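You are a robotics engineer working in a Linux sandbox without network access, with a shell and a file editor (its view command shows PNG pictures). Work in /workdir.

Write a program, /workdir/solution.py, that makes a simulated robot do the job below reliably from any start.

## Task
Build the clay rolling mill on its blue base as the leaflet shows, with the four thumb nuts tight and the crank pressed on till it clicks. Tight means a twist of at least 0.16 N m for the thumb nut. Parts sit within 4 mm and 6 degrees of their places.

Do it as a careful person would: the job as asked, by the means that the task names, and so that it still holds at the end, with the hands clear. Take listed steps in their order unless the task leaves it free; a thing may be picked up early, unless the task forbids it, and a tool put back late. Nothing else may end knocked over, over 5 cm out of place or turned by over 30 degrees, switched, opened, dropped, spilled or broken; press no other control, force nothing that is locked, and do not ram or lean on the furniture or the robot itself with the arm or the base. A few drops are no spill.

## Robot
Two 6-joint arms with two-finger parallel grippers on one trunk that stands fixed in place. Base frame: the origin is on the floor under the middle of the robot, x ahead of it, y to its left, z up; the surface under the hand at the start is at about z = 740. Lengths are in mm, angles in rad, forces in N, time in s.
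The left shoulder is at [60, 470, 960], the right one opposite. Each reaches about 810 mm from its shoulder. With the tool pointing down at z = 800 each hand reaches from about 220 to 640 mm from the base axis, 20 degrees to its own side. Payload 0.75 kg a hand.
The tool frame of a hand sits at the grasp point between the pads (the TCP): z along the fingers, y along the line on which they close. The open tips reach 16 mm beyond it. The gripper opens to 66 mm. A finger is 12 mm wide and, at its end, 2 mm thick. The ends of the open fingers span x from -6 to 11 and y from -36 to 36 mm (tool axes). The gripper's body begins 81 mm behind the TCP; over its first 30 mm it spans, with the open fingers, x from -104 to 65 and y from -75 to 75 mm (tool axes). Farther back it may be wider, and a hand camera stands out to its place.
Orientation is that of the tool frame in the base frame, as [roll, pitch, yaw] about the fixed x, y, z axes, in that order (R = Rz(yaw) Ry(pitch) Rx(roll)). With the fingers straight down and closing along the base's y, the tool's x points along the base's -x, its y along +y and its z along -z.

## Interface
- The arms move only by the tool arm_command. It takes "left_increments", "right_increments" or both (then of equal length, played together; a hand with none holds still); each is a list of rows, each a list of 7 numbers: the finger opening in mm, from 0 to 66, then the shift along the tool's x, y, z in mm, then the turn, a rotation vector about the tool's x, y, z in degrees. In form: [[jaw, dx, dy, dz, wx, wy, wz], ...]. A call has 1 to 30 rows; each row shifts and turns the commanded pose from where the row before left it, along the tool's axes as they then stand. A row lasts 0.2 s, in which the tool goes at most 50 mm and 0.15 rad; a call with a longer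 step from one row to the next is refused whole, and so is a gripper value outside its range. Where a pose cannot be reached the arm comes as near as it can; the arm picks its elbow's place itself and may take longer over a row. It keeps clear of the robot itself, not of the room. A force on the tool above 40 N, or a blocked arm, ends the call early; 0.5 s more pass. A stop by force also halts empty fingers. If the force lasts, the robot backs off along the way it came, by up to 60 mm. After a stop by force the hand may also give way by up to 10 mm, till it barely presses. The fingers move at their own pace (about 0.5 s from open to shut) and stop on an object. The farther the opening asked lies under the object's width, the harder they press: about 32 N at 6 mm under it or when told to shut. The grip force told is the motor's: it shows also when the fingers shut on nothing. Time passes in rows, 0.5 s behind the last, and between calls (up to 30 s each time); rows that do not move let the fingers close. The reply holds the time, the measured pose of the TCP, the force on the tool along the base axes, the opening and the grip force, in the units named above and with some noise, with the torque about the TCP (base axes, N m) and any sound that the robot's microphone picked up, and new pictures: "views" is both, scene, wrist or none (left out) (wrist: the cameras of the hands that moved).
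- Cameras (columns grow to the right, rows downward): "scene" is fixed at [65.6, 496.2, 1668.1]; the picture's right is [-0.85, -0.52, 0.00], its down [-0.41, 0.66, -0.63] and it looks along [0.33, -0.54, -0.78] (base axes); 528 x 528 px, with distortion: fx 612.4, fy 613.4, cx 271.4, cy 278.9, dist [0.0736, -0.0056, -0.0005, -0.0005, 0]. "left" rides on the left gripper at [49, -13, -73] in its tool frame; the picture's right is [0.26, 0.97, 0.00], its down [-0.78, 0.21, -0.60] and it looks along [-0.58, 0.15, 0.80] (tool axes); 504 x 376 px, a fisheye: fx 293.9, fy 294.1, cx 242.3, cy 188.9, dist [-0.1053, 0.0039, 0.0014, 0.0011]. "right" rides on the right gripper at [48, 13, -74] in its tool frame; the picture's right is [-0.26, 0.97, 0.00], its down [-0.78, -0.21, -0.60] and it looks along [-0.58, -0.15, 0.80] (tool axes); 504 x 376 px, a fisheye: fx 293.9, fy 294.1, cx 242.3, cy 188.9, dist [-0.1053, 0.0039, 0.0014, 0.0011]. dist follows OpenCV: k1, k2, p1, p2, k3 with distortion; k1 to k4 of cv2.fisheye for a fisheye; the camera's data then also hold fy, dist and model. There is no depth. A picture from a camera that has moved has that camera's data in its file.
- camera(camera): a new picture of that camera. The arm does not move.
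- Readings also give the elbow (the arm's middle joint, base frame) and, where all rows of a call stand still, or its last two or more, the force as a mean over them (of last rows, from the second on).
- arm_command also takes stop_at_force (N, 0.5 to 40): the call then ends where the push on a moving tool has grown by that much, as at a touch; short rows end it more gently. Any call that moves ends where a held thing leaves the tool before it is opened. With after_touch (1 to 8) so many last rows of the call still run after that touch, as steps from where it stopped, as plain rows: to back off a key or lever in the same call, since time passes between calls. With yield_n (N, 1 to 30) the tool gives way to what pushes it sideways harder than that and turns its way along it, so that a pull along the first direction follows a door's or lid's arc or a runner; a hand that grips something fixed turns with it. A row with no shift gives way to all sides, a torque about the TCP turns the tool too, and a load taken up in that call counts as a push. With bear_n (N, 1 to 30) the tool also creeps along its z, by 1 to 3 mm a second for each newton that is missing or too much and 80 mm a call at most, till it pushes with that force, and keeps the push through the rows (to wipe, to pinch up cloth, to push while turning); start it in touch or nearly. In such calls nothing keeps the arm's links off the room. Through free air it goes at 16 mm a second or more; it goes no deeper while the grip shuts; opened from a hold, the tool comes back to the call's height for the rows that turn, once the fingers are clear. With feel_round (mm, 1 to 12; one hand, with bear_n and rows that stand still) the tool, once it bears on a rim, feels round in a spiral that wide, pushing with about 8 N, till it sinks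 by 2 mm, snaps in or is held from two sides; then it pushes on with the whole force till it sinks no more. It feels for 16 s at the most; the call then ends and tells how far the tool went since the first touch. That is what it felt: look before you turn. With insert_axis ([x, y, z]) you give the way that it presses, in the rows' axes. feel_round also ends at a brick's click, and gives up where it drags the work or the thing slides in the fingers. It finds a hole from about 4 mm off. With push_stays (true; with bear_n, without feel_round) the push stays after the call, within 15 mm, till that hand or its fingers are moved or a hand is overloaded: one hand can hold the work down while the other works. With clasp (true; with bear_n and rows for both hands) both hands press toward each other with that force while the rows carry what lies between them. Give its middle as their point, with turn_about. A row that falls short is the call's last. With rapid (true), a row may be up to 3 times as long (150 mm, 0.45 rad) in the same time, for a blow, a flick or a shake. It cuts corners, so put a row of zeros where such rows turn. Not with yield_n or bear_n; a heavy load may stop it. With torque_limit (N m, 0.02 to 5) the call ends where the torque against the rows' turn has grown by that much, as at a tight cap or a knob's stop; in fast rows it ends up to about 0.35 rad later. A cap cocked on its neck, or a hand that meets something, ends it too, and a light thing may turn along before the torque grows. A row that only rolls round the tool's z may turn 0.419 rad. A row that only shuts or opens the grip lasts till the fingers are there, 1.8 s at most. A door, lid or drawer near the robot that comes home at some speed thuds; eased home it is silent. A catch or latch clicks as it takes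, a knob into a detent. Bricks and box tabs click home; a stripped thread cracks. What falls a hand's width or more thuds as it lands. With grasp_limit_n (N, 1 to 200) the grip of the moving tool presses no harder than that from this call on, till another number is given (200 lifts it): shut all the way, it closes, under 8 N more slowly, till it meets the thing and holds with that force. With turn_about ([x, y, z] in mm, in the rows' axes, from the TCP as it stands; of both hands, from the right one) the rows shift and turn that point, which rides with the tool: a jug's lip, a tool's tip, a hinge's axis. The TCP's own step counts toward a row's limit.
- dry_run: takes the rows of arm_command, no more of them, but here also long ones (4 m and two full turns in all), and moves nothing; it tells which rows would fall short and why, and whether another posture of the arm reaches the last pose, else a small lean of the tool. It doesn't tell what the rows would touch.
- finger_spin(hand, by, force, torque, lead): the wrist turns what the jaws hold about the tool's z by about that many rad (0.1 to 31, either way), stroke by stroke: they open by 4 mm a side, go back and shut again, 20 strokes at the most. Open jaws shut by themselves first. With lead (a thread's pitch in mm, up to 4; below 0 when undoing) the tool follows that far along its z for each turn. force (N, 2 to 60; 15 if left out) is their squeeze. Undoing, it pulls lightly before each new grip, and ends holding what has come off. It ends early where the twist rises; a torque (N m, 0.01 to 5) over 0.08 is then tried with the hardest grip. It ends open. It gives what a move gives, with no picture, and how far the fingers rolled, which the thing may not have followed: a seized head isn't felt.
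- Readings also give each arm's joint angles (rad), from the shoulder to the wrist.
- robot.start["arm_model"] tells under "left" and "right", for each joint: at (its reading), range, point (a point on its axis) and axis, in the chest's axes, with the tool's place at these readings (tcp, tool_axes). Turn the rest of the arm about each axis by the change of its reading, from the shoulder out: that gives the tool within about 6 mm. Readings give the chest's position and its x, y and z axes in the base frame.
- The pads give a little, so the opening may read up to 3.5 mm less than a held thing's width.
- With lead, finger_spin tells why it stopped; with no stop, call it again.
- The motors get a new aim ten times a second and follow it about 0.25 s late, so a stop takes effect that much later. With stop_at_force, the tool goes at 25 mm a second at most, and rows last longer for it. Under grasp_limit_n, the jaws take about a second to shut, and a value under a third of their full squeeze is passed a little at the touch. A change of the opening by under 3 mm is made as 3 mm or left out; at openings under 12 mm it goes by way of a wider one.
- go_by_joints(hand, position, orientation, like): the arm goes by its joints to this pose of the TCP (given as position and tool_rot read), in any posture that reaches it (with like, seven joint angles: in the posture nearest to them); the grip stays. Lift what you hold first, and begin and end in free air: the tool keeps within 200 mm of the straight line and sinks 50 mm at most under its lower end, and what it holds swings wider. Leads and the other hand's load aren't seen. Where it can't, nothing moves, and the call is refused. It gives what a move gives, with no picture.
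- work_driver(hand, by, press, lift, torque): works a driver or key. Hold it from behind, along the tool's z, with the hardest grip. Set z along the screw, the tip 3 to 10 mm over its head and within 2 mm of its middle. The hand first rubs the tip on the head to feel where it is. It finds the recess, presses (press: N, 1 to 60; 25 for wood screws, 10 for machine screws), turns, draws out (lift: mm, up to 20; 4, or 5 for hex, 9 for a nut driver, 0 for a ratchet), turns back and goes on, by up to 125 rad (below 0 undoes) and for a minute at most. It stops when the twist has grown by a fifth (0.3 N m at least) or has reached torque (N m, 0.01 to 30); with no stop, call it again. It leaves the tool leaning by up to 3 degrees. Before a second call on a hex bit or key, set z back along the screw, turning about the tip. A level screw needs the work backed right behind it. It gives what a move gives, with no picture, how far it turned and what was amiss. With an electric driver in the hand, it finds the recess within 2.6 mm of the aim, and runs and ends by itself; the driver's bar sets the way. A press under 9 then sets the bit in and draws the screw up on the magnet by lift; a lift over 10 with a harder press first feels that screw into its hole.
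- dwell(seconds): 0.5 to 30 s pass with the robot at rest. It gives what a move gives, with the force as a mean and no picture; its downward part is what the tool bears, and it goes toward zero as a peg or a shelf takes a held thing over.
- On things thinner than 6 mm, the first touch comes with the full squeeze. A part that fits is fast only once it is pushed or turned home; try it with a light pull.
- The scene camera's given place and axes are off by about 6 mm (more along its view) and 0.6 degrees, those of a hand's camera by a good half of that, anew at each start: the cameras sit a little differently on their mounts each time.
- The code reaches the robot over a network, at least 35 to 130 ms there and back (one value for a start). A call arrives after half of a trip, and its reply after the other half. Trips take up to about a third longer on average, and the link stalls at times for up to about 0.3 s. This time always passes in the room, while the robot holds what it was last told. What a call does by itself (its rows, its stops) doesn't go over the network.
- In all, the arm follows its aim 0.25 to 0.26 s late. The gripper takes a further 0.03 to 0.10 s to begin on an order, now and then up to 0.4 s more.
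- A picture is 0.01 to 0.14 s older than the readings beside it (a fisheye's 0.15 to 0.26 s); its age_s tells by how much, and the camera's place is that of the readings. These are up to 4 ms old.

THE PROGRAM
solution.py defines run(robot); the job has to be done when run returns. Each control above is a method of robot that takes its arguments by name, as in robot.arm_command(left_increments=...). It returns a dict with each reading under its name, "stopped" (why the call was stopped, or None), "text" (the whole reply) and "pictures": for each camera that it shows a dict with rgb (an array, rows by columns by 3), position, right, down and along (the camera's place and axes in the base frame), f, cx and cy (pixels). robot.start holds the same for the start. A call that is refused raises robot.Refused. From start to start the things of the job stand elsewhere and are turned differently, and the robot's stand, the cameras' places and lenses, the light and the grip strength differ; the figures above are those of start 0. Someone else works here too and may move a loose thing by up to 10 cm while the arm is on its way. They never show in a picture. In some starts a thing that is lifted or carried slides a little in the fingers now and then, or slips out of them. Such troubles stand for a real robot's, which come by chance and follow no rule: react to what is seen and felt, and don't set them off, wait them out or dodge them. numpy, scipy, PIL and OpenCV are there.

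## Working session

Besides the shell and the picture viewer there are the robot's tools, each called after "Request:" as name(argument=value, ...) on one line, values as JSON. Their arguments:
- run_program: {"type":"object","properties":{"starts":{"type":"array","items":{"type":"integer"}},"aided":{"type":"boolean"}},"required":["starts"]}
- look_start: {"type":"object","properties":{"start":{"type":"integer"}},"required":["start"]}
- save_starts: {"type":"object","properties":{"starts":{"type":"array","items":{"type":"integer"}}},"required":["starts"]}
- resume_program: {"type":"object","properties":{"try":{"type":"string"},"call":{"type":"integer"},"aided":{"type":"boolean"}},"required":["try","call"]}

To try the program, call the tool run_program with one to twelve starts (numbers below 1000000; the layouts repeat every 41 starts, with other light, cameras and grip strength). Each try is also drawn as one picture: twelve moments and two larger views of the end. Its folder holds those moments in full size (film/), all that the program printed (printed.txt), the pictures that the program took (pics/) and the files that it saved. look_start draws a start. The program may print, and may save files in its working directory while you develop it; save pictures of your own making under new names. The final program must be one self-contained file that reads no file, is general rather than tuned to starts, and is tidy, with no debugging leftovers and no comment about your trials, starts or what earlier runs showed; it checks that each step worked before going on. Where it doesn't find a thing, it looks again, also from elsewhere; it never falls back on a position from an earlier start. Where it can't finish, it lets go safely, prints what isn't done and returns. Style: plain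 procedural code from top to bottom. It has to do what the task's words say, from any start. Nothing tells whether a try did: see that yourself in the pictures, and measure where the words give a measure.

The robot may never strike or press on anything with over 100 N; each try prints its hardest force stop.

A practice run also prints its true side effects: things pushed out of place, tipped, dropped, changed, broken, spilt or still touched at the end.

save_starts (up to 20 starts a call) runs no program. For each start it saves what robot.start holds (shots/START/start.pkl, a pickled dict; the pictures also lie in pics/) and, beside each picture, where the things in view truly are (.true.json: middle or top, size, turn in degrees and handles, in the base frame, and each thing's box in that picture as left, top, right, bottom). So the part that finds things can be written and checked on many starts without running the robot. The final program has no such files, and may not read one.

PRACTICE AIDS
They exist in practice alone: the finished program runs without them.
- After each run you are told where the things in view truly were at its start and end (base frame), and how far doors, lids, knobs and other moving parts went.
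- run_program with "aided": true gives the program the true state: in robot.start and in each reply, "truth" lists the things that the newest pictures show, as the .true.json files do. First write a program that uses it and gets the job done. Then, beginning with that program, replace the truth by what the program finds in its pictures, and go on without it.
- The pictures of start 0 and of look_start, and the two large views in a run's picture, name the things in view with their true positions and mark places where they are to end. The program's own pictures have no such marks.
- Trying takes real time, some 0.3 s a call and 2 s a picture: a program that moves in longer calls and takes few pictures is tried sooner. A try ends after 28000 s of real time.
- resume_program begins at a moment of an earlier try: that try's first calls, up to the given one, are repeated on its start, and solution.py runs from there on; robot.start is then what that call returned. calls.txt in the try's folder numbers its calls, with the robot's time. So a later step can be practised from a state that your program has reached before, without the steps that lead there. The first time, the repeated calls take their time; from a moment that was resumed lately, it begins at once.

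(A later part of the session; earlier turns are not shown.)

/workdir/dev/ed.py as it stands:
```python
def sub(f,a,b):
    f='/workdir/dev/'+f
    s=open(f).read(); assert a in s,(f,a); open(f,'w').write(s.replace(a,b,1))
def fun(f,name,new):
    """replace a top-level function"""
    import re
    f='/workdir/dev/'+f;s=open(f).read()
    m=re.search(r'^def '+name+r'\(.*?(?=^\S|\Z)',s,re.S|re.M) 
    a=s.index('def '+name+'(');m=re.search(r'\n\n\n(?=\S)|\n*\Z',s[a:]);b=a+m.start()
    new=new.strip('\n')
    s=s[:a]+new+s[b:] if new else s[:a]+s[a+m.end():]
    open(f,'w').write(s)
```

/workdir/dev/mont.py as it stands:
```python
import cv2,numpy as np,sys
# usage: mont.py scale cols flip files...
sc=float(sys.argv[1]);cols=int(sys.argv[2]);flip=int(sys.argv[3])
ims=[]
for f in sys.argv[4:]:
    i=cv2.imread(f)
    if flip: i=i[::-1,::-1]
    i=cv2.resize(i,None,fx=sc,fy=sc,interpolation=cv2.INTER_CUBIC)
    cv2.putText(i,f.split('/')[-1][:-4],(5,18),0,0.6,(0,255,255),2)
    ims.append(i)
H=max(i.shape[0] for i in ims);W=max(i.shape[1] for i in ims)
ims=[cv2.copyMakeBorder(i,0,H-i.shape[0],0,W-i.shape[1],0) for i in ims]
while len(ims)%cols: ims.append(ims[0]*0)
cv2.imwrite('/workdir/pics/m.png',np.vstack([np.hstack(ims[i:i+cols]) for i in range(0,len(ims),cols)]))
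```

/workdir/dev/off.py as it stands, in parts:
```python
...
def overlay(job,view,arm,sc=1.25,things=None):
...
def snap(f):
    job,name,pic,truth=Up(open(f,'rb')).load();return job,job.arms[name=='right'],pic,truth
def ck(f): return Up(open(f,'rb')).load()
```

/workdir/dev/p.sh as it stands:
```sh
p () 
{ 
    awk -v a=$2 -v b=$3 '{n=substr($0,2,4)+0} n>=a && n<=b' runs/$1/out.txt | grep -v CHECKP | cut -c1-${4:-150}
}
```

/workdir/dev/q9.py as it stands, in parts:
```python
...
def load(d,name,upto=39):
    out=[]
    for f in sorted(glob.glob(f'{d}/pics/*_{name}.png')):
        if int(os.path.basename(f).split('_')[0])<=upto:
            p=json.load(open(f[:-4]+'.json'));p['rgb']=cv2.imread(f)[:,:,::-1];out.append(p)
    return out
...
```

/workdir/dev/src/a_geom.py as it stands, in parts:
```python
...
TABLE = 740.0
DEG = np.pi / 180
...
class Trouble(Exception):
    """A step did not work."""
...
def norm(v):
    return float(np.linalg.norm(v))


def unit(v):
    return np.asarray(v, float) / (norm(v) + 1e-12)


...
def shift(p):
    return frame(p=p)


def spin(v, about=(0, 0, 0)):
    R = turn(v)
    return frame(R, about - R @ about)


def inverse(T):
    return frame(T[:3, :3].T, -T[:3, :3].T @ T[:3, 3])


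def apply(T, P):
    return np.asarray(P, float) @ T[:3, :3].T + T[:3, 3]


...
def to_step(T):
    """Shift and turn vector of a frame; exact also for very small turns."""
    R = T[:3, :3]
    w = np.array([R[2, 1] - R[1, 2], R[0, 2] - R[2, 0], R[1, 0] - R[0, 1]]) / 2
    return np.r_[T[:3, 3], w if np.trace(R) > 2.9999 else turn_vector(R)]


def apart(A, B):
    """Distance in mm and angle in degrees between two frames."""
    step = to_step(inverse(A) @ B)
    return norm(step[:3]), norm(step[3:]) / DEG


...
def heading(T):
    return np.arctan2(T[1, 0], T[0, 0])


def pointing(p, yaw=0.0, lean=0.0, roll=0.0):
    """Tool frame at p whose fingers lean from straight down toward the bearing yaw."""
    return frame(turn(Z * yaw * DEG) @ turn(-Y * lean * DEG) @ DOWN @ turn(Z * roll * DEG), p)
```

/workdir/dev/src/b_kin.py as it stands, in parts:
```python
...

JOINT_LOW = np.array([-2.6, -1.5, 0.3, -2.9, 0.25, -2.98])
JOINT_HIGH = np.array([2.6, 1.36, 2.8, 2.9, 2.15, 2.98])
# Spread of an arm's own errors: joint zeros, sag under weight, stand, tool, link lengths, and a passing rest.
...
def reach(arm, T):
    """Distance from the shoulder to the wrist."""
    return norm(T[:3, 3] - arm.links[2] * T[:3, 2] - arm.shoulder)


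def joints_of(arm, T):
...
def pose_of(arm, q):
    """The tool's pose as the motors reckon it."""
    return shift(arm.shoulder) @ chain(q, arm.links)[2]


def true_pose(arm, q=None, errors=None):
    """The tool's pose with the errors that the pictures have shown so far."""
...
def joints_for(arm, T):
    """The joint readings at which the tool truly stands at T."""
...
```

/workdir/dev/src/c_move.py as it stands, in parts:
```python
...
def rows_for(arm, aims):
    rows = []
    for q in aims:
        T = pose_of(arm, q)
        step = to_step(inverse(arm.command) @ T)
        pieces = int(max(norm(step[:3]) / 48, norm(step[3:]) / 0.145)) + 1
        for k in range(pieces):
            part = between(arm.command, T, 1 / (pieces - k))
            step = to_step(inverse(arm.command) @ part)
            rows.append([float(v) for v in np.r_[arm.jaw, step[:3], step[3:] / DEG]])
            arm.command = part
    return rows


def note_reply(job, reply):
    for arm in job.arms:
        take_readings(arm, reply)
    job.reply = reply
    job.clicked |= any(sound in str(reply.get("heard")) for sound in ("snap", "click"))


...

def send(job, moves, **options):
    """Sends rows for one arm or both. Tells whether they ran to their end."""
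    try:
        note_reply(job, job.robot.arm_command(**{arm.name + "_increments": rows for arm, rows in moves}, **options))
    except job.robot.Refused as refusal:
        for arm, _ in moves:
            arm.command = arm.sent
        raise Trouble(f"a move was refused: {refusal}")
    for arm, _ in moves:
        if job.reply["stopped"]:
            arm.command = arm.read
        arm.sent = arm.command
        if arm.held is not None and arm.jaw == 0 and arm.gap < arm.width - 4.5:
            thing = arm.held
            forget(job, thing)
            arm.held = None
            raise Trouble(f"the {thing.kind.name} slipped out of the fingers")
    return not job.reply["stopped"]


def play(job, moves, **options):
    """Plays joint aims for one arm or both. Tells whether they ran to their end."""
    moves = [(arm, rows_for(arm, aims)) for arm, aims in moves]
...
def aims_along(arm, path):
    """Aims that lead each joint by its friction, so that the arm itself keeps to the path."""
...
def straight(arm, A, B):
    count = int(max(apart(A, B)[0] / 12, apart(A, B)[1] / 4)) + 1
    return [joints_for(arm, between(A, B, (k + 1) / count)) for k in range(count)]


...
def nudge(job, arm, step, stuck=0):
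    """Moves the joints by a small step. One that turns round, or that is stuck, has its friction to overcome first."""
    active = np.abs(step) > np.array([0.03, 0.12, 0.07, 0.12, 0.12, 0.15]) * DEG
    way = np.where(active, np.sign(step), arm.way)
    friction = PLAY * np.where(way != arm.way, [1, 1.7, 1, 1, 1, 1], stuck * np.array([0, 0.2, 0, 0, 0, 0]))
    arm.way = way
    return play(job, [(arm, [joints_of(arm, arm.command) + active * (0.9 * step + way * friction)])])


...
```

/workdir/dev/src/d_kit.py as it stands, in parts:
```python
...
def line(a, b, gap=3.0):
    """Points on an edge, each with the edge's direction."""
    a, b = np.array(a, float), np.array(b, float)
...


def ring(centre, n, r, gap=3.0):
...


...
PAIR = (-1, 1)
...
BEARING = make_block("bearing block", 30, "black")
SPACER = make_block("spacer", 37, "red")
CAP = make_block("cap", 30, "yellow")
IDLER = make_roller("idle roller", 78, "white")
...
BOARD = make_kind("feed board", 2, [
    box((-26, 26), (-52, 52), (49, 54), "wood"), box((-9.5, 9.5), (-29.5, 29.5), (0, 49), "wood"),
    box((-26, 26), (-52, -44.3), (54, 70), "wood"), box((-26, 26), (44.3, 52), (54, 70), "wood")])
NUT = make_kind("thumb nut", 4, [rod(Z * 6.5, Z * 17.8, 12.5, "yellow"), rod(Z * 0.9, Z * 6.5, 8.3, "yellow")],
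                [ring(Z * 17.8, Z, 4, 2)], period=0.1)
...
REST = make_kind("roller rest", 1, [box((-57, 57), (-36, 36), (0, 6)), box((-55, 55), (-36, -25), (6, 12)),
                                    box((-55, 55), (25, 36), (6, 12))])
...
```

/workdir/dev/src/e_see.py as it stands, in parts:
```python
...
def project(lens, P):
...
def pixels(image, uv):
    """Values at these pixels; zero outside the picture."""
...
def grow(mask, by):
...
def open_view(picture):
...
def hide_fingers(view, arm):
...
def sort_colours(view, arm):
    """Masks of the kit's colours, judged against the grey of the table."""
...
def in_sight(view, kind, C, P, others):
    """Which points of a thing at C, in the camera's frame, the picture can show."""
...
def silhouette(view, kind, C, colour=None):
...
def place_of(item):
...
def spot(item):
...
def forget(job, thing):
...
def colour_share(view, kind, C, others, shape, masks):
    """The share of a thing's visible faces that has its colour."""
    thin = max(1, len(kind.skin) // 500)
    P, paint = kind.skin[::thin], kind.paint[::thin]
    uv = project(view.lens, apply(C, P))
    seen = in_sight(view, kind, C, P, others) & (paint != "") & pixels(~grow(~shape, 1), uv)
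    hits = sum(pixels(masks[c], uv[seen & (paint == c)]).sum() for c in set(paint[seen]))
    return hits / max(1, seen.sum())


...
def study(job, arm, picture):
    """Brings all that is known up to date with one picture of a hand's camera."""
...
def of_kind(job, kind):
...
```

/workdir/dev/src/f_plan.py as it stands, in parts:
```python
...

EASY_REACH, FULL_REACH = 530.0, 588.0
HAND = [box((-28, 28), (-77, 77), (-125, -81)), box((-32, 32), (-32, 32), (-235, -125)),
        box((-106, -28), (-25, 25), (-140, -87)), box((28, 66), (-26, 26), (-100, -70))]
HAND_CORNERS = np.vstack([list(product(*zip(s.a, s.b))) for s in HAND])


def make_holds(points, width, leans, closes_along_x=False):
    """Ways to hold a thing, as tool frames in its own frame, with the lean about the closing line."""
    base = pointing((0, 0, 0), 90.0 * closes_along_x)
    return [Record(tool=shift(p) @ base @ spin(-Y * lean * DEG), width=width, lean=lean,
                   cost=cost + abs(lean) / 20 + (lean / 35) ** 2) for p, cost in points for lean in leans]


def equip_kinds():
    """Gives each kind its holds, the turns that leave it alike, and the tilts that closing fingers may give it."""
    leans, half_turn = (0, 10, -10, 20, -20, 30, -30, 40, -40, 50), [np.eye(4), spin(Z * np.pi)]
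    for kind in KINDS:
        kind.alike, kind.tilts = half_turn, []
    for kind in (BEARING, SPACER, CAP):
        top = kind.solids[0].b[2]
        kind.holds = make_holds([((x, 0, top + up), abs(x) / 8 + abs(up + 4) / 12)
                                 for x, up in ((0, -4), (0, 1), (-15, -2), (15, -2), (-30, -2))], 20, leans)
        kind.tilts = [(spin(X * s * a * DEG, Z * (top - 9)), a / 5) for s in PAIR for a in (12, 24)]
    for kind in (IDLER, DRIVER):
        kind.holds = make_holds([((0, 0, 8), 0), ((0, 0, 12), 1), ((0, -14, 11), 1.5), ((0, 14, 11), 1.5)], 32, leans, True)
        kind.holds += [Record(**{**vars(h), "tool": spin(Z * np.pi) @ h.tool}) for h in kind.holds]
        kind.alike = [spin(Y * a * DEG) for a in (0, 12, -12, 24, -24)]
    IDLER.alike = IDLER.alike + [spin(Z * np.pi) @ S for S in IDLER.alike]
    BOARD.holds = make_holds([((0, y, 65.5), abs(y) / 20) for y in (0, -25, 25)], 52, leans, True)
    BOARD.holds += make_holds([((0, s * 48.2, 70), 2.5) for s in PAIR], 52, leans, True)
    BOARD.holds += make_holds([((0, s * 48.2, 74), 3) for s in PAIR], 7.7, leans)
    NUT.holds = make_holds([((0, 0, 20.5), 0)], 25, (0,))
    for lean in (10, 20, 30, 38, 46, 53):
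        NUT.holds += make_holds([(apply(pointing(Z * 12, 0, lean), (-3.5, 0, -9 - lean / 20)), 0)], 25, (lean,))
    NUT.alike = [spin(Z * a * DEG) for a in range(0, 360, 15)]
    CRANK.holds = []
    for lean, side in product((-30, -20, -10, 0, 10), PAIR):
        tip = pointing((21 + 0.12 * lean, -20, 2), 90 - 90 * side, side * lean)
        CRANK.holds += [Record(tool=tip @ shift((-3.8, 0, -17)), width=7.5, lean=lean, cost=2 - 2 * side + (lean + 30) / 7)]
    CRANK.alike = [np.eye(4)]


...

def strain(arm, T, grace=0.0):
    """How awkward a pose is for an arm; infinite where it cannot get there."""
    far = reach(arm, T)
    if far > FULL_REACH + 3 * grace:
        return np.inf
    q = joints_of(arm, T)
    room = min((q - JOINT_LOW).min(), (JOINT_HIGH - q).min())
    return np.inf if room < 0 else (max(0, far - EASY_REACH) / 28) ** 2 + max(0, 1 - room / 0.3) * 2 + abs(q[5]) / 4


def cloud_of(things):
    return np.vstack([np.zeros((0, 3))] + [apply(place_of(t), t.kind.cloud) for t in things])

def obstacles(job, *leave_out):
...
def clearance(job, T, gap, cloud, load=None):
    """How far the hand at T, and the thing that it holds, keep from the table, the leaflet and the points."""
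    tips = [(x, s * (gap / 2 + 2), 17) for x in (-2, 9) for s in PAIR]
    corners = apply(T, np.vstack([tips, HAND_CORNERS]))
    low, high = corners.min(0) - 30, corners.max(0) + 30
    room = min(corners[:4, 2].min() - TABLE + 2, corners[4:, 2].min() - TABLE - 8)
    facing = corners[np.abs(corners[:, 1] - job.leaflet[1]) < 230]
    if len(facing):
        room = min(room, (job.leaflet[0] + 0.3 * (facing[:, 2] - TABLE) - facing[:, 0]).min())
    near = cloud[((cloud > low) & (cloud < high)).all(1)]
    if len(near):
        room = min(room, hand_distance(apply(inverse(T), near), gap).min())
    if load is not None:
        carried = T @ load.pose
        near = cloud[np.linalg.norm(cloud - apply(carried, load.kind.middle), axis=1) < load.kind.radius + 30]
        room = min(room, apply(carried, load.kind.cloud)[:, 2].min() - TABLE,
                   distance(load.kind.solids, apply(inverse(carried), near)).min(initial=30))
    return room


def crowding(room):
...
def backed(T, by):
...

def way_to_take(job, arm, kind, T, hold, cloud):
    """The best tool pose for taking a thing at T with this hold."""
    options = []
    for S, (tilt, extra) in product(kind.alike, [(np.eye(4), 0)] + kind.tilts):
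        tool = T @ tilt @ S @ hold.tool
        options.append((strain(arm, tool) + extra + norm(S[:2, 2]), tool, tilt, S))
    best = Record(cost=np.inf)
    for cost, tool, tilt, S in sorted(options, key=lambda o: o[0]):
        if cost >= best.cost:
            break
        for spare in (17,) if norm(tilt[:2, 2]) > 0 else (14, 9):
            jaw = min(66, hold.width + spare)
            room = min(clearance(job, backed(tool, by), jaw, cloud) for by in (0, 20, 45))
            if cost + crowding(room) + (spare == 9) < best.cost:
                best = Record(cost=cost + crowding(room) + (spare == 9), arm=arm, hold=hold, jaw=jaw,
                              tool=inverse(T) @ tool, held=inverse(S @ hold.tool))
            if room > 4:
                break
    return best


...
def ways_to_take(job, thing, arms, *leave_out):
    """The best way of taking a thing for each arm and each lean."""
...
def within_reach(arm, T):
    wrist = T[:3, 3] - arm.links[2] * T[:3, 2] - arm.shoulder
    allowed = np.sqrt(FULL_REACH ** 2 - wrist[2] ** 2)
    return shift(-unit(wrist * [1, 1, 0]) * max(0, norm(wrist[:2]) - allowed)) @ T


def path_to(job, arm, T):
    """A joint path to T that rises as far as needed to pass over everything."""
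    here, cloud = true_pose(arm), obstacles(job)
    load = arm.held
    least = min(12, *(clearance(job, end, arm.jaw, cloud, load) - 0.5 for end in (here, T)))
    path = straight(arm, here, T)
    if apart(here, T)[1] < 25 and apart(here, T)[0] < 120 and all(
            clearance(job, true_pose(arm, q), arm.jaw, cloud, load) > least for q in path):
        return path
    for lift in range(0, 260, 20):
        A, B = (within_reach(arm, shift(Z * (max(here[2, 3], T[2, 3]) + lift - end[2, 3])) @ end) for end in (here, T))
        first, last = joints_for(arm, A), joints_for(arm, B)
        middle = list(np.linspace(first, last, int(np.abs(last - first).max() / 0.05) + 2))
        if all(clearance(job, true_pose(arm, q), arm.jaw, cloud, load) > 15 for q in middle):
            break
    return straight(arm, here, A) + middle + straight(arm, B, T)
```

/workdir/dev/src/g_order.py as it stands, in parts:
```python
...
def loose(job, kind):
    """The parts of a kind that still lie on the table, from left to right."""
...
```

View /workdir/pics/m.png

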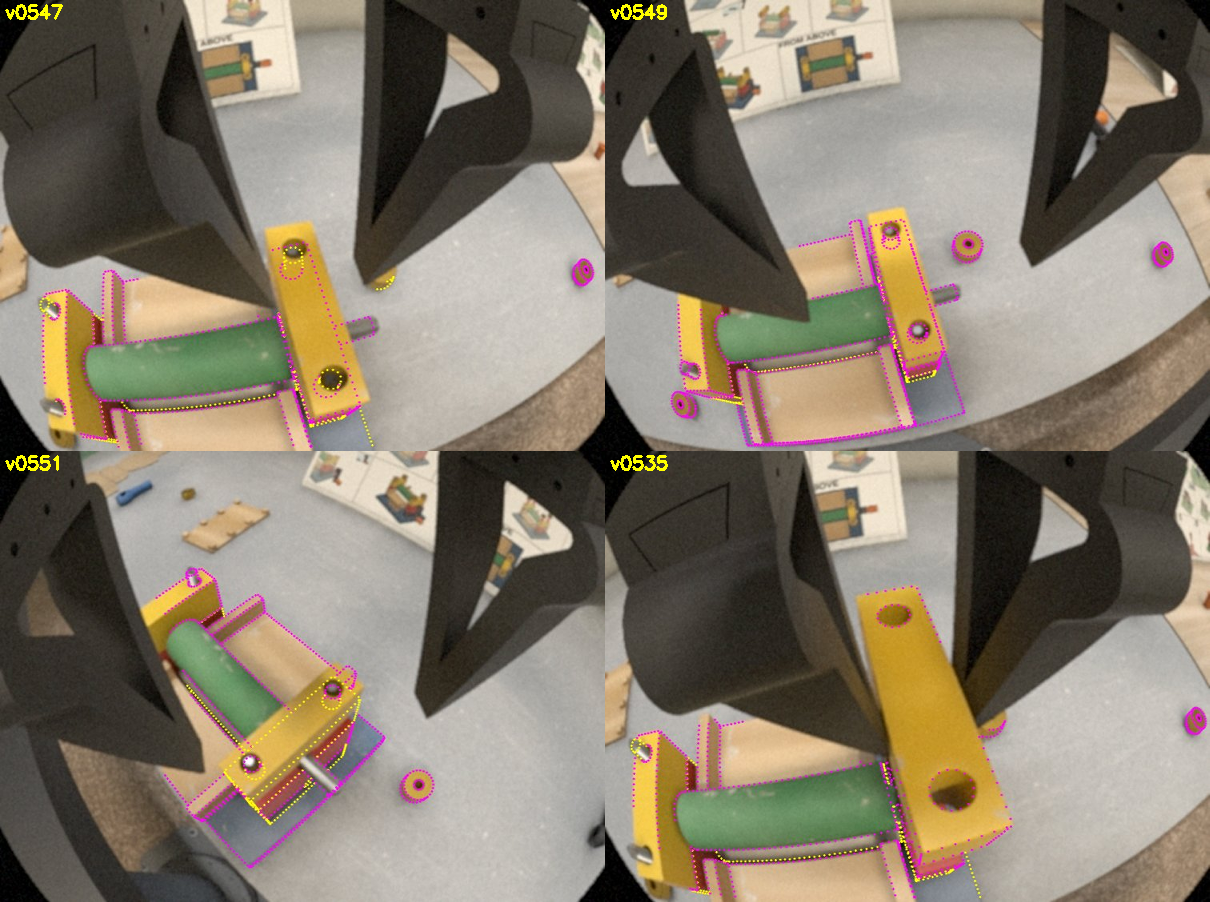

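```bash
cd /workdir && grep -n "TROUBLE" runs/036_start23/out.txt | cut -c1-90 | head; . dev/p.sh; p 036_start23 404 410 200;  ls runs/036_start23/v04[0-3]*.jpg | tr '\n' ' '; python3 dev/mont.py 0.7 2 0 runs/036_start23/v0406.jpg runs/036_start23/v0577.jpg
```

```text
253:[ 404]       TROUBLE the base is not where it was
273:[ 428]       TROUBLE the base is not where it was
293:[ 452]       TROUBLE the base is not where it was
313:[ 475]       TROUBLE the base is not where it was
333:[ 497]       TROUBLE the base is not where it was
353:[ 521]       TROUBLE the base is not where it was
373:[ 549]       TROUBLE the base is not where it was
394:[ 575]       TROUBLE the base is not where it was
414:[ 594]       TROUBLE the base is not where it was
623:[ 857]     TROUBLE the thumb nut is not where it was
[ 404]       look l gap31.0 dri90:1.0/1.0/s0.2 HELD  [ 0.2  0.  12.4]
[ 404]       TROUBLE the base is not where it was
[ 404] set_down left [596.2 258.7 760.4]
[ 406]   look l gap31.0 dri90:1.0/1.0/s6.3 HELD  [ 0.8  0.  14.4]
[ 409]   settle [-0.1 -1.3 -0.2] [-1.8  0.1 -0.5] F [-22.6   7.9   1.7]
runs/036_start23/v0402.jpg runs/036_start23/v0404.jpg runs/036_start23/v0406.jpg runs/036_start23/v0415.jpg runs/036_start23/v0417.jpg runs/036_start23/v0419.jpg runs/036_start23/v0421.jpg runs/036_start23/v0426.jpg runs/036_start23/v0428.jpg runs/036_start23/v0430.jpg runs/036_start23/v0436.jpg runs/036_start23/v0438.jpg 
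```

View /workdir/pics/m.png

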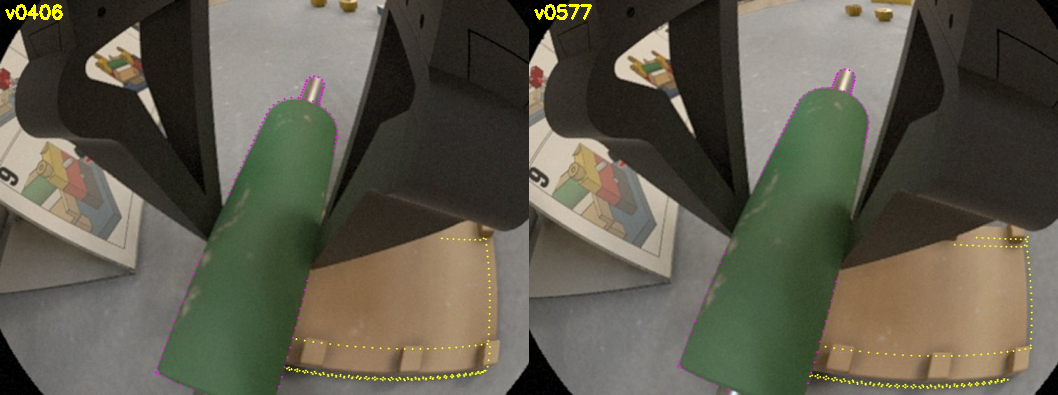

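```bash
cd /workdir && export OMP_NUM_THREADS=1; python3 - <<'E'
exec(open('dev/off.py').read())
job,arm,pic,truth=snap('runs/036_start23/s0404.pkl')
_fit=fit
def fit(job,view,arm,thing):
    r=_fit(job,view,arm,thing)
    if r is not None and r.range<300: print(thing.kind.name,np.round([r.share,r.support,r.shown,r.surprise],2))
    return r
view=study(job,arm,pic)
cv2.imwrite('pics/m.png',overlay(job,view,arm,1.6)[::-1,::-1])
E
```

```text
base [0.   0.9  0.04 1.27]
drive roller [1.   0.99 0.65 0.2 ]
idle roller [0.81 1.   0.   0.47]
feed board [0.   1.   0.16 0.28]
feed board [0.   1.   0.32 1.44]
bearing block [0.88 0.4  0.59 3.76]
bearing block [0.79 0.47 0.7  2.68]
```

View /workdir/pics/m.png

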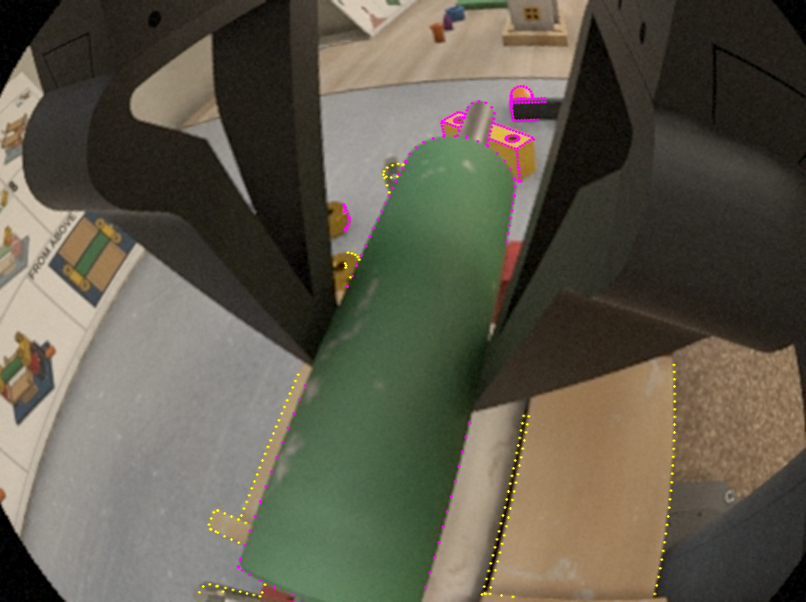

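```bash
cd /workdir && export OMP_NUM_THREADS=1; cat > dev/r4.py <<'E'
exec(open('/workdir/dev/off.py').read())
import random
from multiprocessing import Pool
def one(d):
    fs=sorted(glob.glob(d+'/s0*.pkl'));fs=fs[::4];res={}
    for f in fs:
        job,arm,pic,truth=snap(f)
        view=open_view(pic);hide_fingers(view,arm);sort_colours(view,arm)
        cam=inverse(true_pose(arm)@arm.mount);sc=[(t,cam@place_of(t)) for t in job.things]
        for t,C in sc:
            if t.seen<3 or t.missed or norm(C[:3,3])>260 or t.kind is REST: continue
            k=t.kind;P=k.skin[::3];pa=k.paint[::3];uv=project(view.lens,apply(C,P));sh=silhouette(view,k,C)
            seen=in_sight(view,k,C,P,[(o.kind,inverse(D)) for o,D in sc if o is not t])&pixels(~grow(~sh,3),uv)
            for c in set(pa[seen])-{''}:
                m=seen&(pa==c)
                if m.sum()>10:
                    u,v=np.round(uv[m]).astype(int).T;r,b,l=np.median(view.tints[v,u],0)
                    res.setdefault(c,[]).append((np.arctan2(b,r)/DEG,np.hypot(r,b),l,pixels(view.shades[c],uv[m]).mean()))
    return res
with Pool(2) as p: R=p.map(one,sorted(glob.glob('/workdir/runs/03[56]_*')))
for c in ('wood','yellow','orange','red','green','blue','black','white'):
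    A=np.array([x for r in R for x in r.get(c,[])]);print(c,len(A),'hue',np.percentile(A[:,0],[1,5,50,95,99]),'str',np.percentile(A[:,1],[1,5,50,95,99]),'light',np.percentile(A[:,2],[1,50,99]),'low share',(A[:,3]<.45).mean().round(3))
E
python3 dev/r4.py
```

```text
wood 487 hue [-60.78 -60.03 -57.68 -55.24 -53.77] str [0.31 0.33 0.39 0.46 0.5 ] light [-0.52 -0.04  0.19] low share 0.0
yellow 351 hue [-80.08 -79.64 -76.93 -71.16 -67.91] str [0.56 0.74 1.21 1.55 1.65] light [-0.73 -0.24  0.22] low share 0.006Traceback (most recent call last):
  File "/workdir/dev/r4.py", line 22, in <module>
    A=np.array([x for r in R for x in r.get(c,[])]);print(c,len(A),'hue',np.percentile(A[:,0],[1,5,50,95,99]),'str',np.percentile(A[:,1],[1,5,50,95,99]),'light',np.percentile(A[:,2],[1,50,99]),'low share',(A[:,3]<.45).mean().round(3))
                                                                                       ~^^^^^
IndexError: too many indices for array: array is 1-dimensional, but 2 were indexed
```

```bash
cd /workdir && export OMP_NUM_THREADS=1; python3 - <<'E'
exec(open('dev/off.py').read())
job,arm,pic,truth=snap('runs/036_start23/s0404.pkl')
print(arm.grey)
view=study(job,arm,pic);print(arm.grey)
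for u,v in ((130,80),(400,80),(130,40)):
    r,b,l=view.tints[v,u];print(view.smooth[v,u],np.arctan2(b,r)/DEG,np.hypot(r,b),l)
for f in sorted(glob.glob('runs/036_start23/s0*.pkl'))[40:75:3]:
    job,arm,pic,truth=snap(f);print(f[-9:],arm.name,arm.grey,end=';')
E
```

```text
[105.86 104.29 101.36]
[124.35 122.11 117.89]
[129.64  95.13  60.52] -54.608047 0.4839024 -0.20812422
[112.66 111.22 108.06] 119.39981 0.008482714 -0.055787355
[136.73 102.71  67.15] -55.03443 0.45325756 -0.13701783
s0255.pkl right [116.37 114.69 103.48];s0271.pkl right [122.11 122.2  112.54];s0287.pkl right [136.01 132.81 118.75];s0304.pkl right [144.34 143.23 131.66];s0313.pkl left [109.97 107.61 104.29];s0327.pkl left [120.74 119.11 116.28];s0349.pkl right [127.09 124.61 112.59];s0365.pkl right [134.85 133.1  121.29];s0389.pkl left [103.93 101.28  97.44];s0406.pkl left [124.35 122.11 117.89];s0419.pkl left [134.36 132.22 128.37];s0428.pkl left [109.33 107.74 104.98];
```

```bash
cd /workdir && export OMP_NUM_THREADS=1; python3 - <<'E'
exec(open('dev/off.py').read())
job,arm,pic,truth=snap('runs/036_start23/s0404.pkl')
_cs=colour_share
def colour_share(view,kind,C,others,shape,masks):
    if kind is BOARD:
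        thin=max(1,len(kind.skin)//500);P=kind.skin[::thin];uv=project(view.lens,apply(C,P))
        a=in_sight(view,kind,C,P,others);print(thin,len(P),in_sight(view,kind,C,P,[]).sum(),a.sum(),[o[0].name for o in others],pixels(shape,uv[a]).sum(),shape.sum(),pixels(masks['wood'],uv[a]).sum(), P[a][:5])
    return _cs(view,kind,C,others,shape,masks)
view=study(job,arm,pic)
E
```

```text
2 592 52 3 ['base', 'spacer', 'spacer', 'bearing block', 'drive roller', 'idle roller', 'thumb nut', 'feed board', 'bearing block'] 3 15802 1 [[-23.4  -52.    67.33]
 [-18.2  -52.    67.33]
 [-13.   -52.    67.33]]
2 592 0 0 ['base', 'spacer', 'spacer', 'bearing block', 'feed board', 'drive roller', 'idle roller', 'bearing block'] 0 18172 0 []
```

```bash
cd /workdir && python3 - <<'E'
import json,glob,collections
C=collections.defaultdict(list)
for s in range(40):
    seen=set()
    for c in ('scene','left','right'):
        for t in json.load(open(f'shots/{s}/pics/000_{c}.true.json')):
            k=(t['name'],tuple(t['centre']))
            if k not in seen: seen.add(k);C[t['name']].append((s,t['centre'],t.get('size')))
for n,v in C.items():
    if len(v)<30: print(n,len(v),[(s,[int(x) for x in c]) for s,c,z in v[:4]],v[0][2])
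E
python3 dev/mont.py 0.62 4 0 shots/{15,19,36,38,3,18,33,17}/pics/000_scene.png
```

```text
Traceback (most recent call last):
  File "<stdin>", line 7, in <module>
TypeError: string indices must be integers, not 'str'
```

View /workdir/pics/m.png

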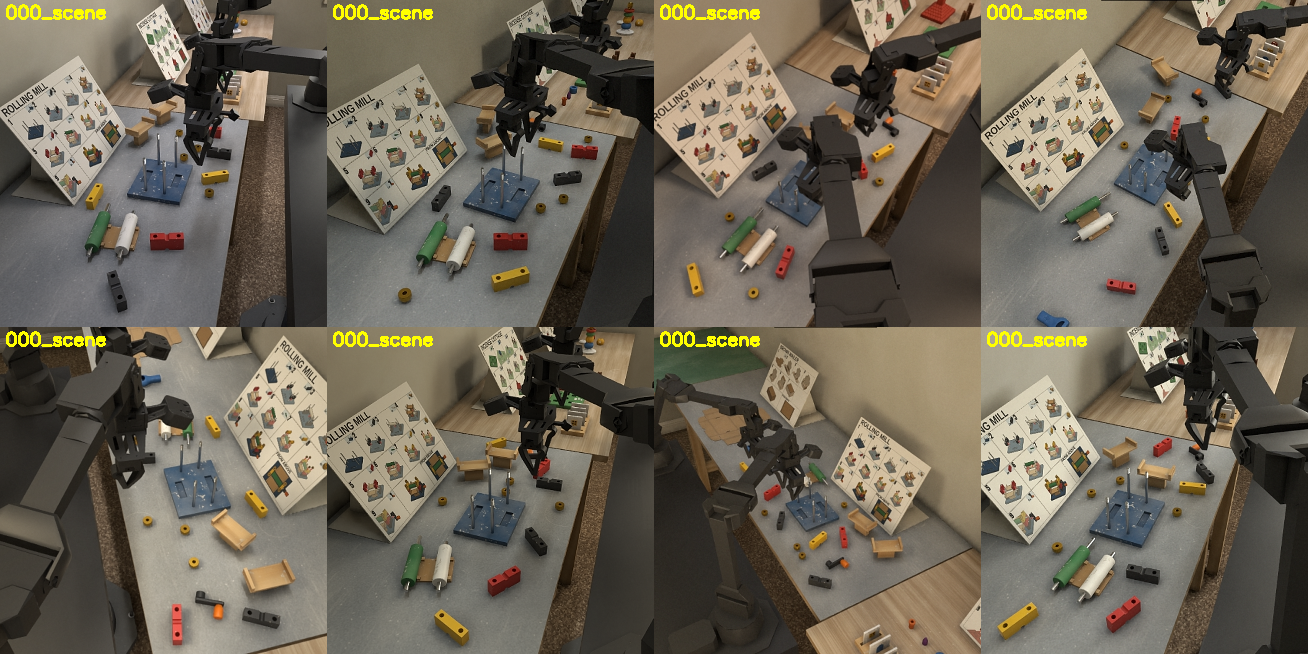

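```bash
cd /workdir && export OMP_NUM_THREADS=1; cat > dev/r5.py <<'E'
exec(open('/workdir/dev/off.py').read())
tiles={k.name:[] for k in (BEARING,CAP,SPACER)}
for f in sorted(glob.glob('/workdir/runs/036_start1[346]/s00*.pkl')+glob.glob('/workdir/runs/036_start1[346]/s01*.pkl')+glob.glob('/workdir/runs/036_start1[346]/s02*.pkl')):
    job,arm,pic,truth=snap(f);cam=inverse(true_pose(arm)@arm.mount)
    c=[t for t in job.things if t.kind.name in tiles and t.carrier is None and norm((cam@t.pose)[:3,3])<200 and len(tiles[t.kind.name])<5]
    if not c: continue
    view=study(job,arm,pic)
    for t,r in view.fits:
        if any(t is x for x in c) and r.shown>.85 and abs(unit(inverse(r.C)[:3,3])[1])>.35:
            h=t.kind.solids[0].b[2];z=0.9 if t.kind is CAP else h
            u,v=project(pic,apply(r.C,[[0,0,h/2]]))[0];sc=3.
            M=np.array([[sc,0,130-sc*u],[0,sc,130-sc*v]]);im=cv2.warpAffine((255*(pic['rgb'][:,:,::-1]/255.)**.6).astype(np.uint8),M,(260,260),flags=cv2.INTER_CUBIC)
            P=np.vstack([ring(np.array([0,s*10,z]),Y,5.3,3)[:,:3] for s in PAIR]);P=P[(P[:,2]<=h)&(P[:,2]>=.9)]
            for q in project(pic,apply(r.C,P)): cv2.circle(im,tuple((M@np.r_[q,1]).round().astype(int)),1,(255,0,255),-1)
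            tiles[t.kind.name].append(im[::-1,::-1])
cv2.imwrite('/workdir/pics/m.png',np.vstack([np.hstack((v+[np.zeros((260,260,3),np.uint8)]*5)[:5]) for v in tiles.values()]))
E
python3 dev/r5.py
```

```text
(no output)
```

View /workdir/pics/m.png

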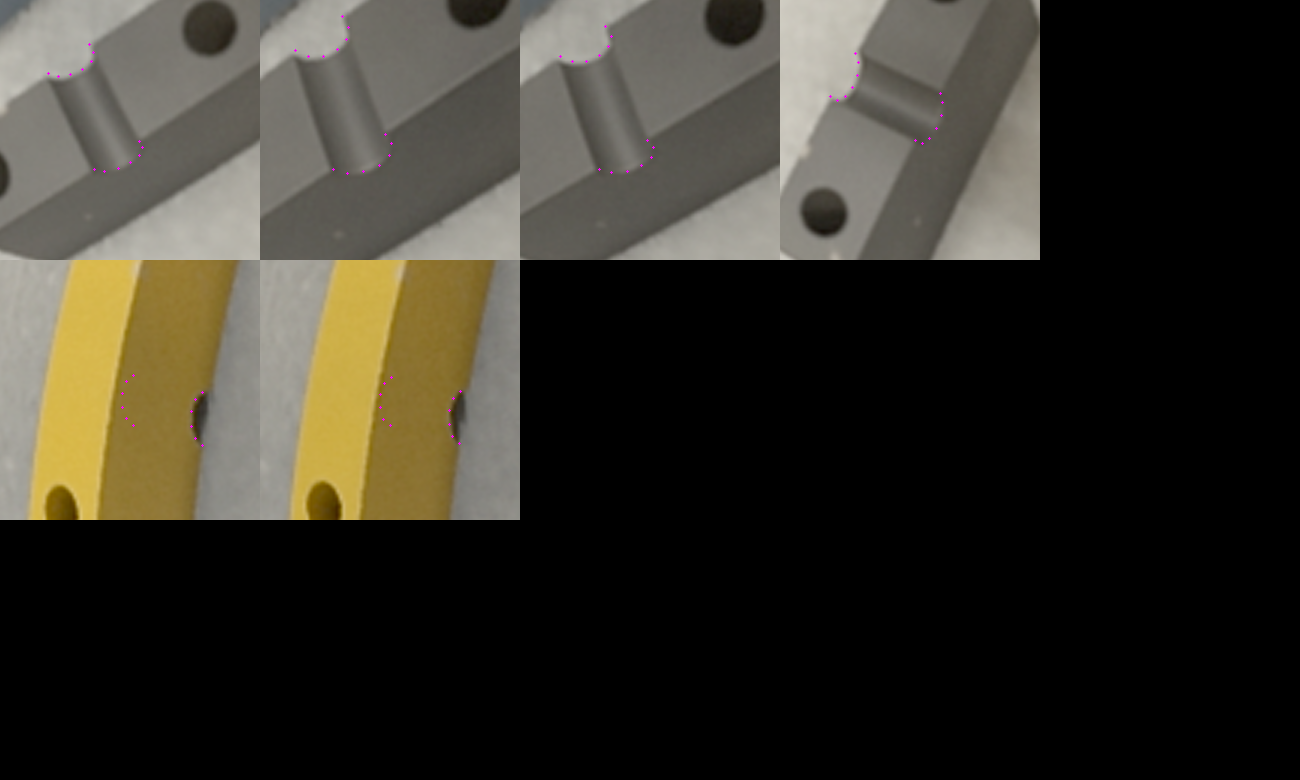

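```bash
cd /workdir && cp -r dev/src dev/src_036 && cat > /tmp/e1.py <<'E'
import sys;sys.path.insert(0,'/workdir/dev')
from ed import *
sub('src/b_kin.py','''JOINT_LOW = np.array([-2.6, -1.5, 0.3, -2.9, 0.25, -2.98])
JOINT_HIGH = np.array([2.6, 1.36, 2.8, 2.9, 2.15, 2.98])''','''JOINT_LOW = np.array([-2.9, -1.55, 0.12, -3.03, 0.08, -3.03])
JOINT_HIGH = np.array([2.9, 1.412, 2.88, 3.03, 2.18, 3.03])''')
sub('src/c_move.py','''        T = pose_of(arm, q)
        step = to_step(inverse(arm.command) @ T)''','''        T = pose_of(arm, np.clip(q, JOINT_LOW, JOINT_HIGH))
        step = to_step(inverse(arm.command) @ T)''')
fun('src/c_move.py','send','''
def send(job, moves, **options):
    """Sends rows for one arm or both. Tells whether they ran to their end."""
    try:
        note_reply(job, job.robot.arm_command(**{arm.name + "_increments": rows for arm, rows in moves}, **options))
    except job.robot.Refused as refusal:
        for arm, _ in moves:
            arm.command = arm.sent
        raise Trouble(f"a move was refused: {refusal}")
    for arm, _ in moves:
        if job.reply["stopped"]:
            arm.command = arm.read
        elif arm.name + " hand out of reach" in job.reply["text"]:
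            arm.command = pose_of(arm, aims_along(arm, [arm.joints])[0])
        arm.sent = arm.command
        if arm.held is not None and arm.jaw == 0 and arm.gap < arm.width - 4.5:
            thing = arm.held
            forget(job, thing)
            arm.held = None
            raise Trouble(f"the {thing.kind.name} slipped out of the fingers")
    return not job.reply["stopped"] and "out of reach" not in job.reply["text"]
''')
sub('src/c_move.py','''    active = np.abs(step) > np.array([0.03''','''    step = step * min(1, 6 * DEG / (np.abs(step).max() + 1e-9))
    active = np.abs(step) > np.array([0.03''')
sub('src/e_see.py','thin = max(1, len(kind.skin) // 500)','thin = len(kind.skin) // 1000 * 2 + 1')
sub('src/f_plan.py','EASY_REACH, FULL_REACH = 530.0, 588.0','''EASY_REACH, FULL_REACH, TRUNK = 530.0, 594.0, 160.0
JOINT_MARGIN = np.array([0.3, 0.022, 0.15, 0.13, 0.17, 0.05])''')
fun('src/f_plan.py','strain','''
def strain(arm, T, grace=0.0):
    """How awkward a pose is for an arm; infinite where it cannot get there."""
    far = reach(arm, T)
    if far > FULL_REACH + 2 * grace:
        return np.inf
    q = joints_of(arm, T)
    if far > FULL_REACH - 12 or q[1] > JOINT_HIGH[1] - 0.08:
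        q = joints_for(arm, T)
    room = (np.minimum(q - JOINT_LOW, JOINT_HIGH - q) - JOINT_MARGIN).min()
    return np.inf if room < 0 else (max(0, far - EASY_REACH) / 28) ** 2 + max(0, 1 - room / 0.3) * 2 + abs(q[5]) / 4
''')
sub('src/f_plan.py','''keep from the table, the leaflet and the points."""''','''keep from table, trunk, leaflet and the points."""''')
sub('src/f_plan.py','corners[4:, 2].min() - TABLE - 8)','corners[4:, 2].min() - TABLE - 8, corners[:, 0].min() - TRUNK + 10)')
sub('src/f_plan.py','allowed = np.sqrt(FULL_REACH ** 2 - wrist[2] ** 2)','allowed = np.sqrt(max(0, FULL_REACH ** 2 - wrist[2] ** 2))')
fun('src/f_plan.py','path_to','''
def path_to(job, arm, T):
    """A joint path to T that rises as far as needed to pass over everything. A load is kept as low as that allows."""
    here, cloud = true_pose(arm), obstacles(job)

    def room(q):
        return clearance(job, true_pose(arm, q), arm.jaw, cloud, arm.held)

    path = straight(arm, here, T)
    mm, degrees = apart(here, T)
    if degrees < 25 and mm < 120 and min(map(room, path)) > min(12, room(arm.joints) - 0.5, room(path[-1]) - 0.5):
        return path
    floor = (max if arm.held is None else min)(here[2, 3], T[2, 3])
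    heights = np.arange(floor, max(floor, 1000) + 15, 15)
    ends = [[joints_for(arm, within_reach(arm, shift(Z * (z - end[2, 3])) @ end)) for end in (here, T)] for z in heights]
    count = int(max(mm / 12, np.abs(path[-1] - arm.joints).max() / 0.06)) + 2
    levels = np.array([np.linspace(first, last, count) for first, last in ends])
    needed = np.array([next((k + 1 for k in reversed(range(len(heights) - 1)) if room(levels[k, j]) < 15), 0)
                       for j in range(count)])
    needed[[0, -1]] = np.maximum(needed[[0, -1]], (np.array([here[2, 3], T[2, 3]]) - floor) // 15)
    steps = np.arange(count)
    chosen = (needed - 2 * np.maximum(0, np.abs(steps - steps[:, None]) - 2)).max(1).clip(0, len(heights) - 1)
    middle = list(levels[chosen, steps])
    return straight(arm, here, true_pose(arm, middle[0])) + middle + straight(arm, true_pose(arm, middle[-1]), T)
''')
E
python3 /tmp/e1.py; tail -c 300 dev/src/f_plan.py
```

```text
15)
    steps = np.arange(count)
    chosen = (needed - 2 * np.maximum(0, np.abs(steps - steps[:, None]) - 2)).max(1).clip(0, len(heights) - 1)
    middle = list(levels[chosen, steps])
    return straight(arm, here, true_pose(arm, middle[0])) + middle + straight(arm, true_pose(arm, middle[-1]), T)
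```

```bash
cd /workdir && cat > /tmp/e2.py <<'E'
import sys;sys.path.insert(0,'/workdir/dev')
from ed import *
fun('src/f_plan.py','make_holds','''
def make_holds(points, width, leans, closes_along_x=False, tilts=STRAIGHT):
    """Ways to hold a thing, as tool frames in its own frame, with the lean about the closing line."""
    base = pointing((0, 0, 0), 90.0 * closes_along_x)
    return [Record(tool=shift(p) @ base @ spin(-Y * lean * DEG), width=width, lean=lean, tilts=tilts,
                   cost=cost + abs(lean) / 20 + (lean / 35) ** 2) for p, cost in points for lean in leans]
''')
sub('src/f_plan.py','''HAND_CORNERS = np.vstack([list(product(*zip(s.a, s.b))) for s in HAND])
''','''HAND_CORNERS = np.vstack([list(product(*zip(s.a, s.b))) for s in HAND])
# Fingers that come in askew turn a block into line as they close. These are such turns, each with its cost.
STRAIGHT = [(np.zeros(3), 0)]
ASKEW = sorted(((np.array([a, 0, b]) * DEG, abs(a) / 5 + abs(b) / 4)
                for a, b in product((0, 12, -12, 24, -24), (0, 22, -22))), key=lambda tilt: tilt[1])
''')
sub('src/f_plan.py','''its holds, the turns that leave it alike, and the tilts that closing fingers may give it."""''','''its holds, and the turns that leave it alike."""''')
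sub('src/f_plan.py','kind.alike, kind.tilts = half_turn, []','kind.alike = half_turn')
sub('src/f_plan.py','''(-30, -2))], 20, leans)
        kind.tilts = [(spin(X * s * a * DEG, Z * (top - 9)), a / 5) for s in PAIR for a in (12, 24)]
''','''(-30, -2))], 20, leans, tilts=ASKEW)
''')
sub('src/f_plan.py','''width=7.5, lean=lean, cost=2 - 2 * side + (lean + 30) / 7)]''','''width=7.5, lean=lean, tilts=STRAIGHT,
                               cost=2 - 2 * side + (lean + 30) / 7)]''')
fun('src/f_plan.py','way_to_take','''
def way_to_take(job, arm, kind, T, hold, cloud):
    """The best tool pose for taking a thing at T with this hold."""
    best = Record(cost=np.inf)
    for tilt, extra in hold.tilts:
        if extra >= best.cost:
            break
        tools = [(spin(tilt, apply(S @ hold.tool, 10 * Z)) @ S @ hold.tool, S) for S in kind.alike]
        options = [(strain(arm, T @ tool) + extra + norm(S[:2, 2]), tool, S) for tool, S in tools]
        for cost, tool, S in sorted(options, key=lambda o: o[0]):
            for spare in (17, 28, 38) if extra else (14, 9):
                if cost + (spare not in (14, 17)) >= best.cost:
                    break
                jaw = min(66, hold.width + spare)
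                room = min(clearance(job, backed(T @ tool, by), jaw, cloud) for by in (0, 20, 45))
                if cost + (spare not in (14, 17)) + crowding(room) < best.cost:
                    best = Record(cost=cost + (spare not in (14, 17)) + crowding(room), arm=arm, hold=hold, jaw=jaw,
                                  tool=tool, held=inverse(S @ hold.tool))
    return best
''')
sub('src/f_plan.py','''            for spare in (17, 28, 38) if extra else (14, 9):
                if cost + (spare not in (14, 17)) >= best.cost:
                    break
                jaw = min(66, hold.width + spare)
                room = min(clearance(job, backed(T @ tool, by), jaw, cloud) for by in (0, 20, 45))
                if cost + (spare not in (14, 17)) + crowding(room) < best.cost:
                    best = Record(cost=cost + (spare not in (14, 17)) + crowding(room), arm=arm, hold=hold, jaw=jaw,
                                  tool=tool, held=inverse(S @ hold.tool))
''','''            for rank, spare in enumerate((17, 28, 38) if extra else (14, 9)):
                if cost + rank < best.cost:
                    jaw = min(66, hold.width + spare)
                    total = cost + rank + crowding(min(clearance(job, backed(T @ tool, by), jaw, cloud) for by in (0, 20, 45)))
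                    if total < best.cost:
                        best = Record(cost=total, arm=arm, hold=hold, jaw=jaw, tool=tool, held=inverse(S @ hold.tool))
''')
E
python3 /tmp/e2.py; export OMP_NUM_THREADS=1; cat > dev/r1.py <<'E'
exec(open('/workdir/dev/off.py').read())
for f,kind,k in (('runs/036_start15/ck_393.pkl',CAP,0),('runs/036_start17/ck_545.pkl',NUT,0)):
    job=ck(f);t=loose(job,kind)[k];print(spot(t),job.leaflet,heading(t.pose)/DEG)
    for p in of_kind(job,IDLER):
        if p.carrier is None: forget(job,p)
    t0=time.time()
    for w in ways_to_take(job,t,job.arms): 
        T=place_of(t)@w.tool;print(w.arm.name,w.hold.lean,w.hold.tool[0,3],round(w.cost,1),w.jaw,to_step(w.tool@w.held)[3:]/DEG,joints_for(w.arm,T),reach(w.arm,T))
    print(time.time()-t0)
E
python3 dev/r1.py
```

```text
[683.77 119.6  739.76] (np.float64(725.0), np.float64(-2.0993373843541736)) 93.03389205042456
left 30 -30.0 11.5 37 [-24.  -0.   0.] [-0.39  1.36  0.55 -0.47  0.71  1.45] 586.9976111925937
left 40 -30.0 11.5 37 [-24.   0.  -0.] [-0.34  1.38  0.58 -0.81  0.71  1.76] 584.6973814969745
left -40 0.0 15.6 48 [-12.   0.  22.] [-0.42  1.39  0.54 -0.61  0.61 -2.03] 587.7675225800806
left -30 0.0 16.8 37 [-24.   0.  22.] [-0.49  1.34  0.62 -0.13  0.48 -2.38] 580.371609478021
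left 50 0.0 14.9 58 [-12.  -0.  22.] [-0.39  1.37  0.67 -1.07  0.53  1.56] 576.0866244755948
left 20 -30.0 16.9 37 [-24.   0.  22.] [-0.49  1.34  0.56  0.1   0.67  0.57] 584.7058587652546
left -20 15.0 19.2 48 [-24.   0.  22.] [-0.51  1.39  0.47  0.1   0.71 -2.58] 592.6698759214156
0.4078373908996582
[616.63  -1.75 739.78] (np.float64(685.0), np.float64(50.43083899610126)) 27.728910014038036
right 53 -7.197751111018791 4.7 39 [0. 0. 0.] [ 0.76  1.37  0.68 -0.89  0.3   0.98] 570.3919103659034
0.03540658950805664
```

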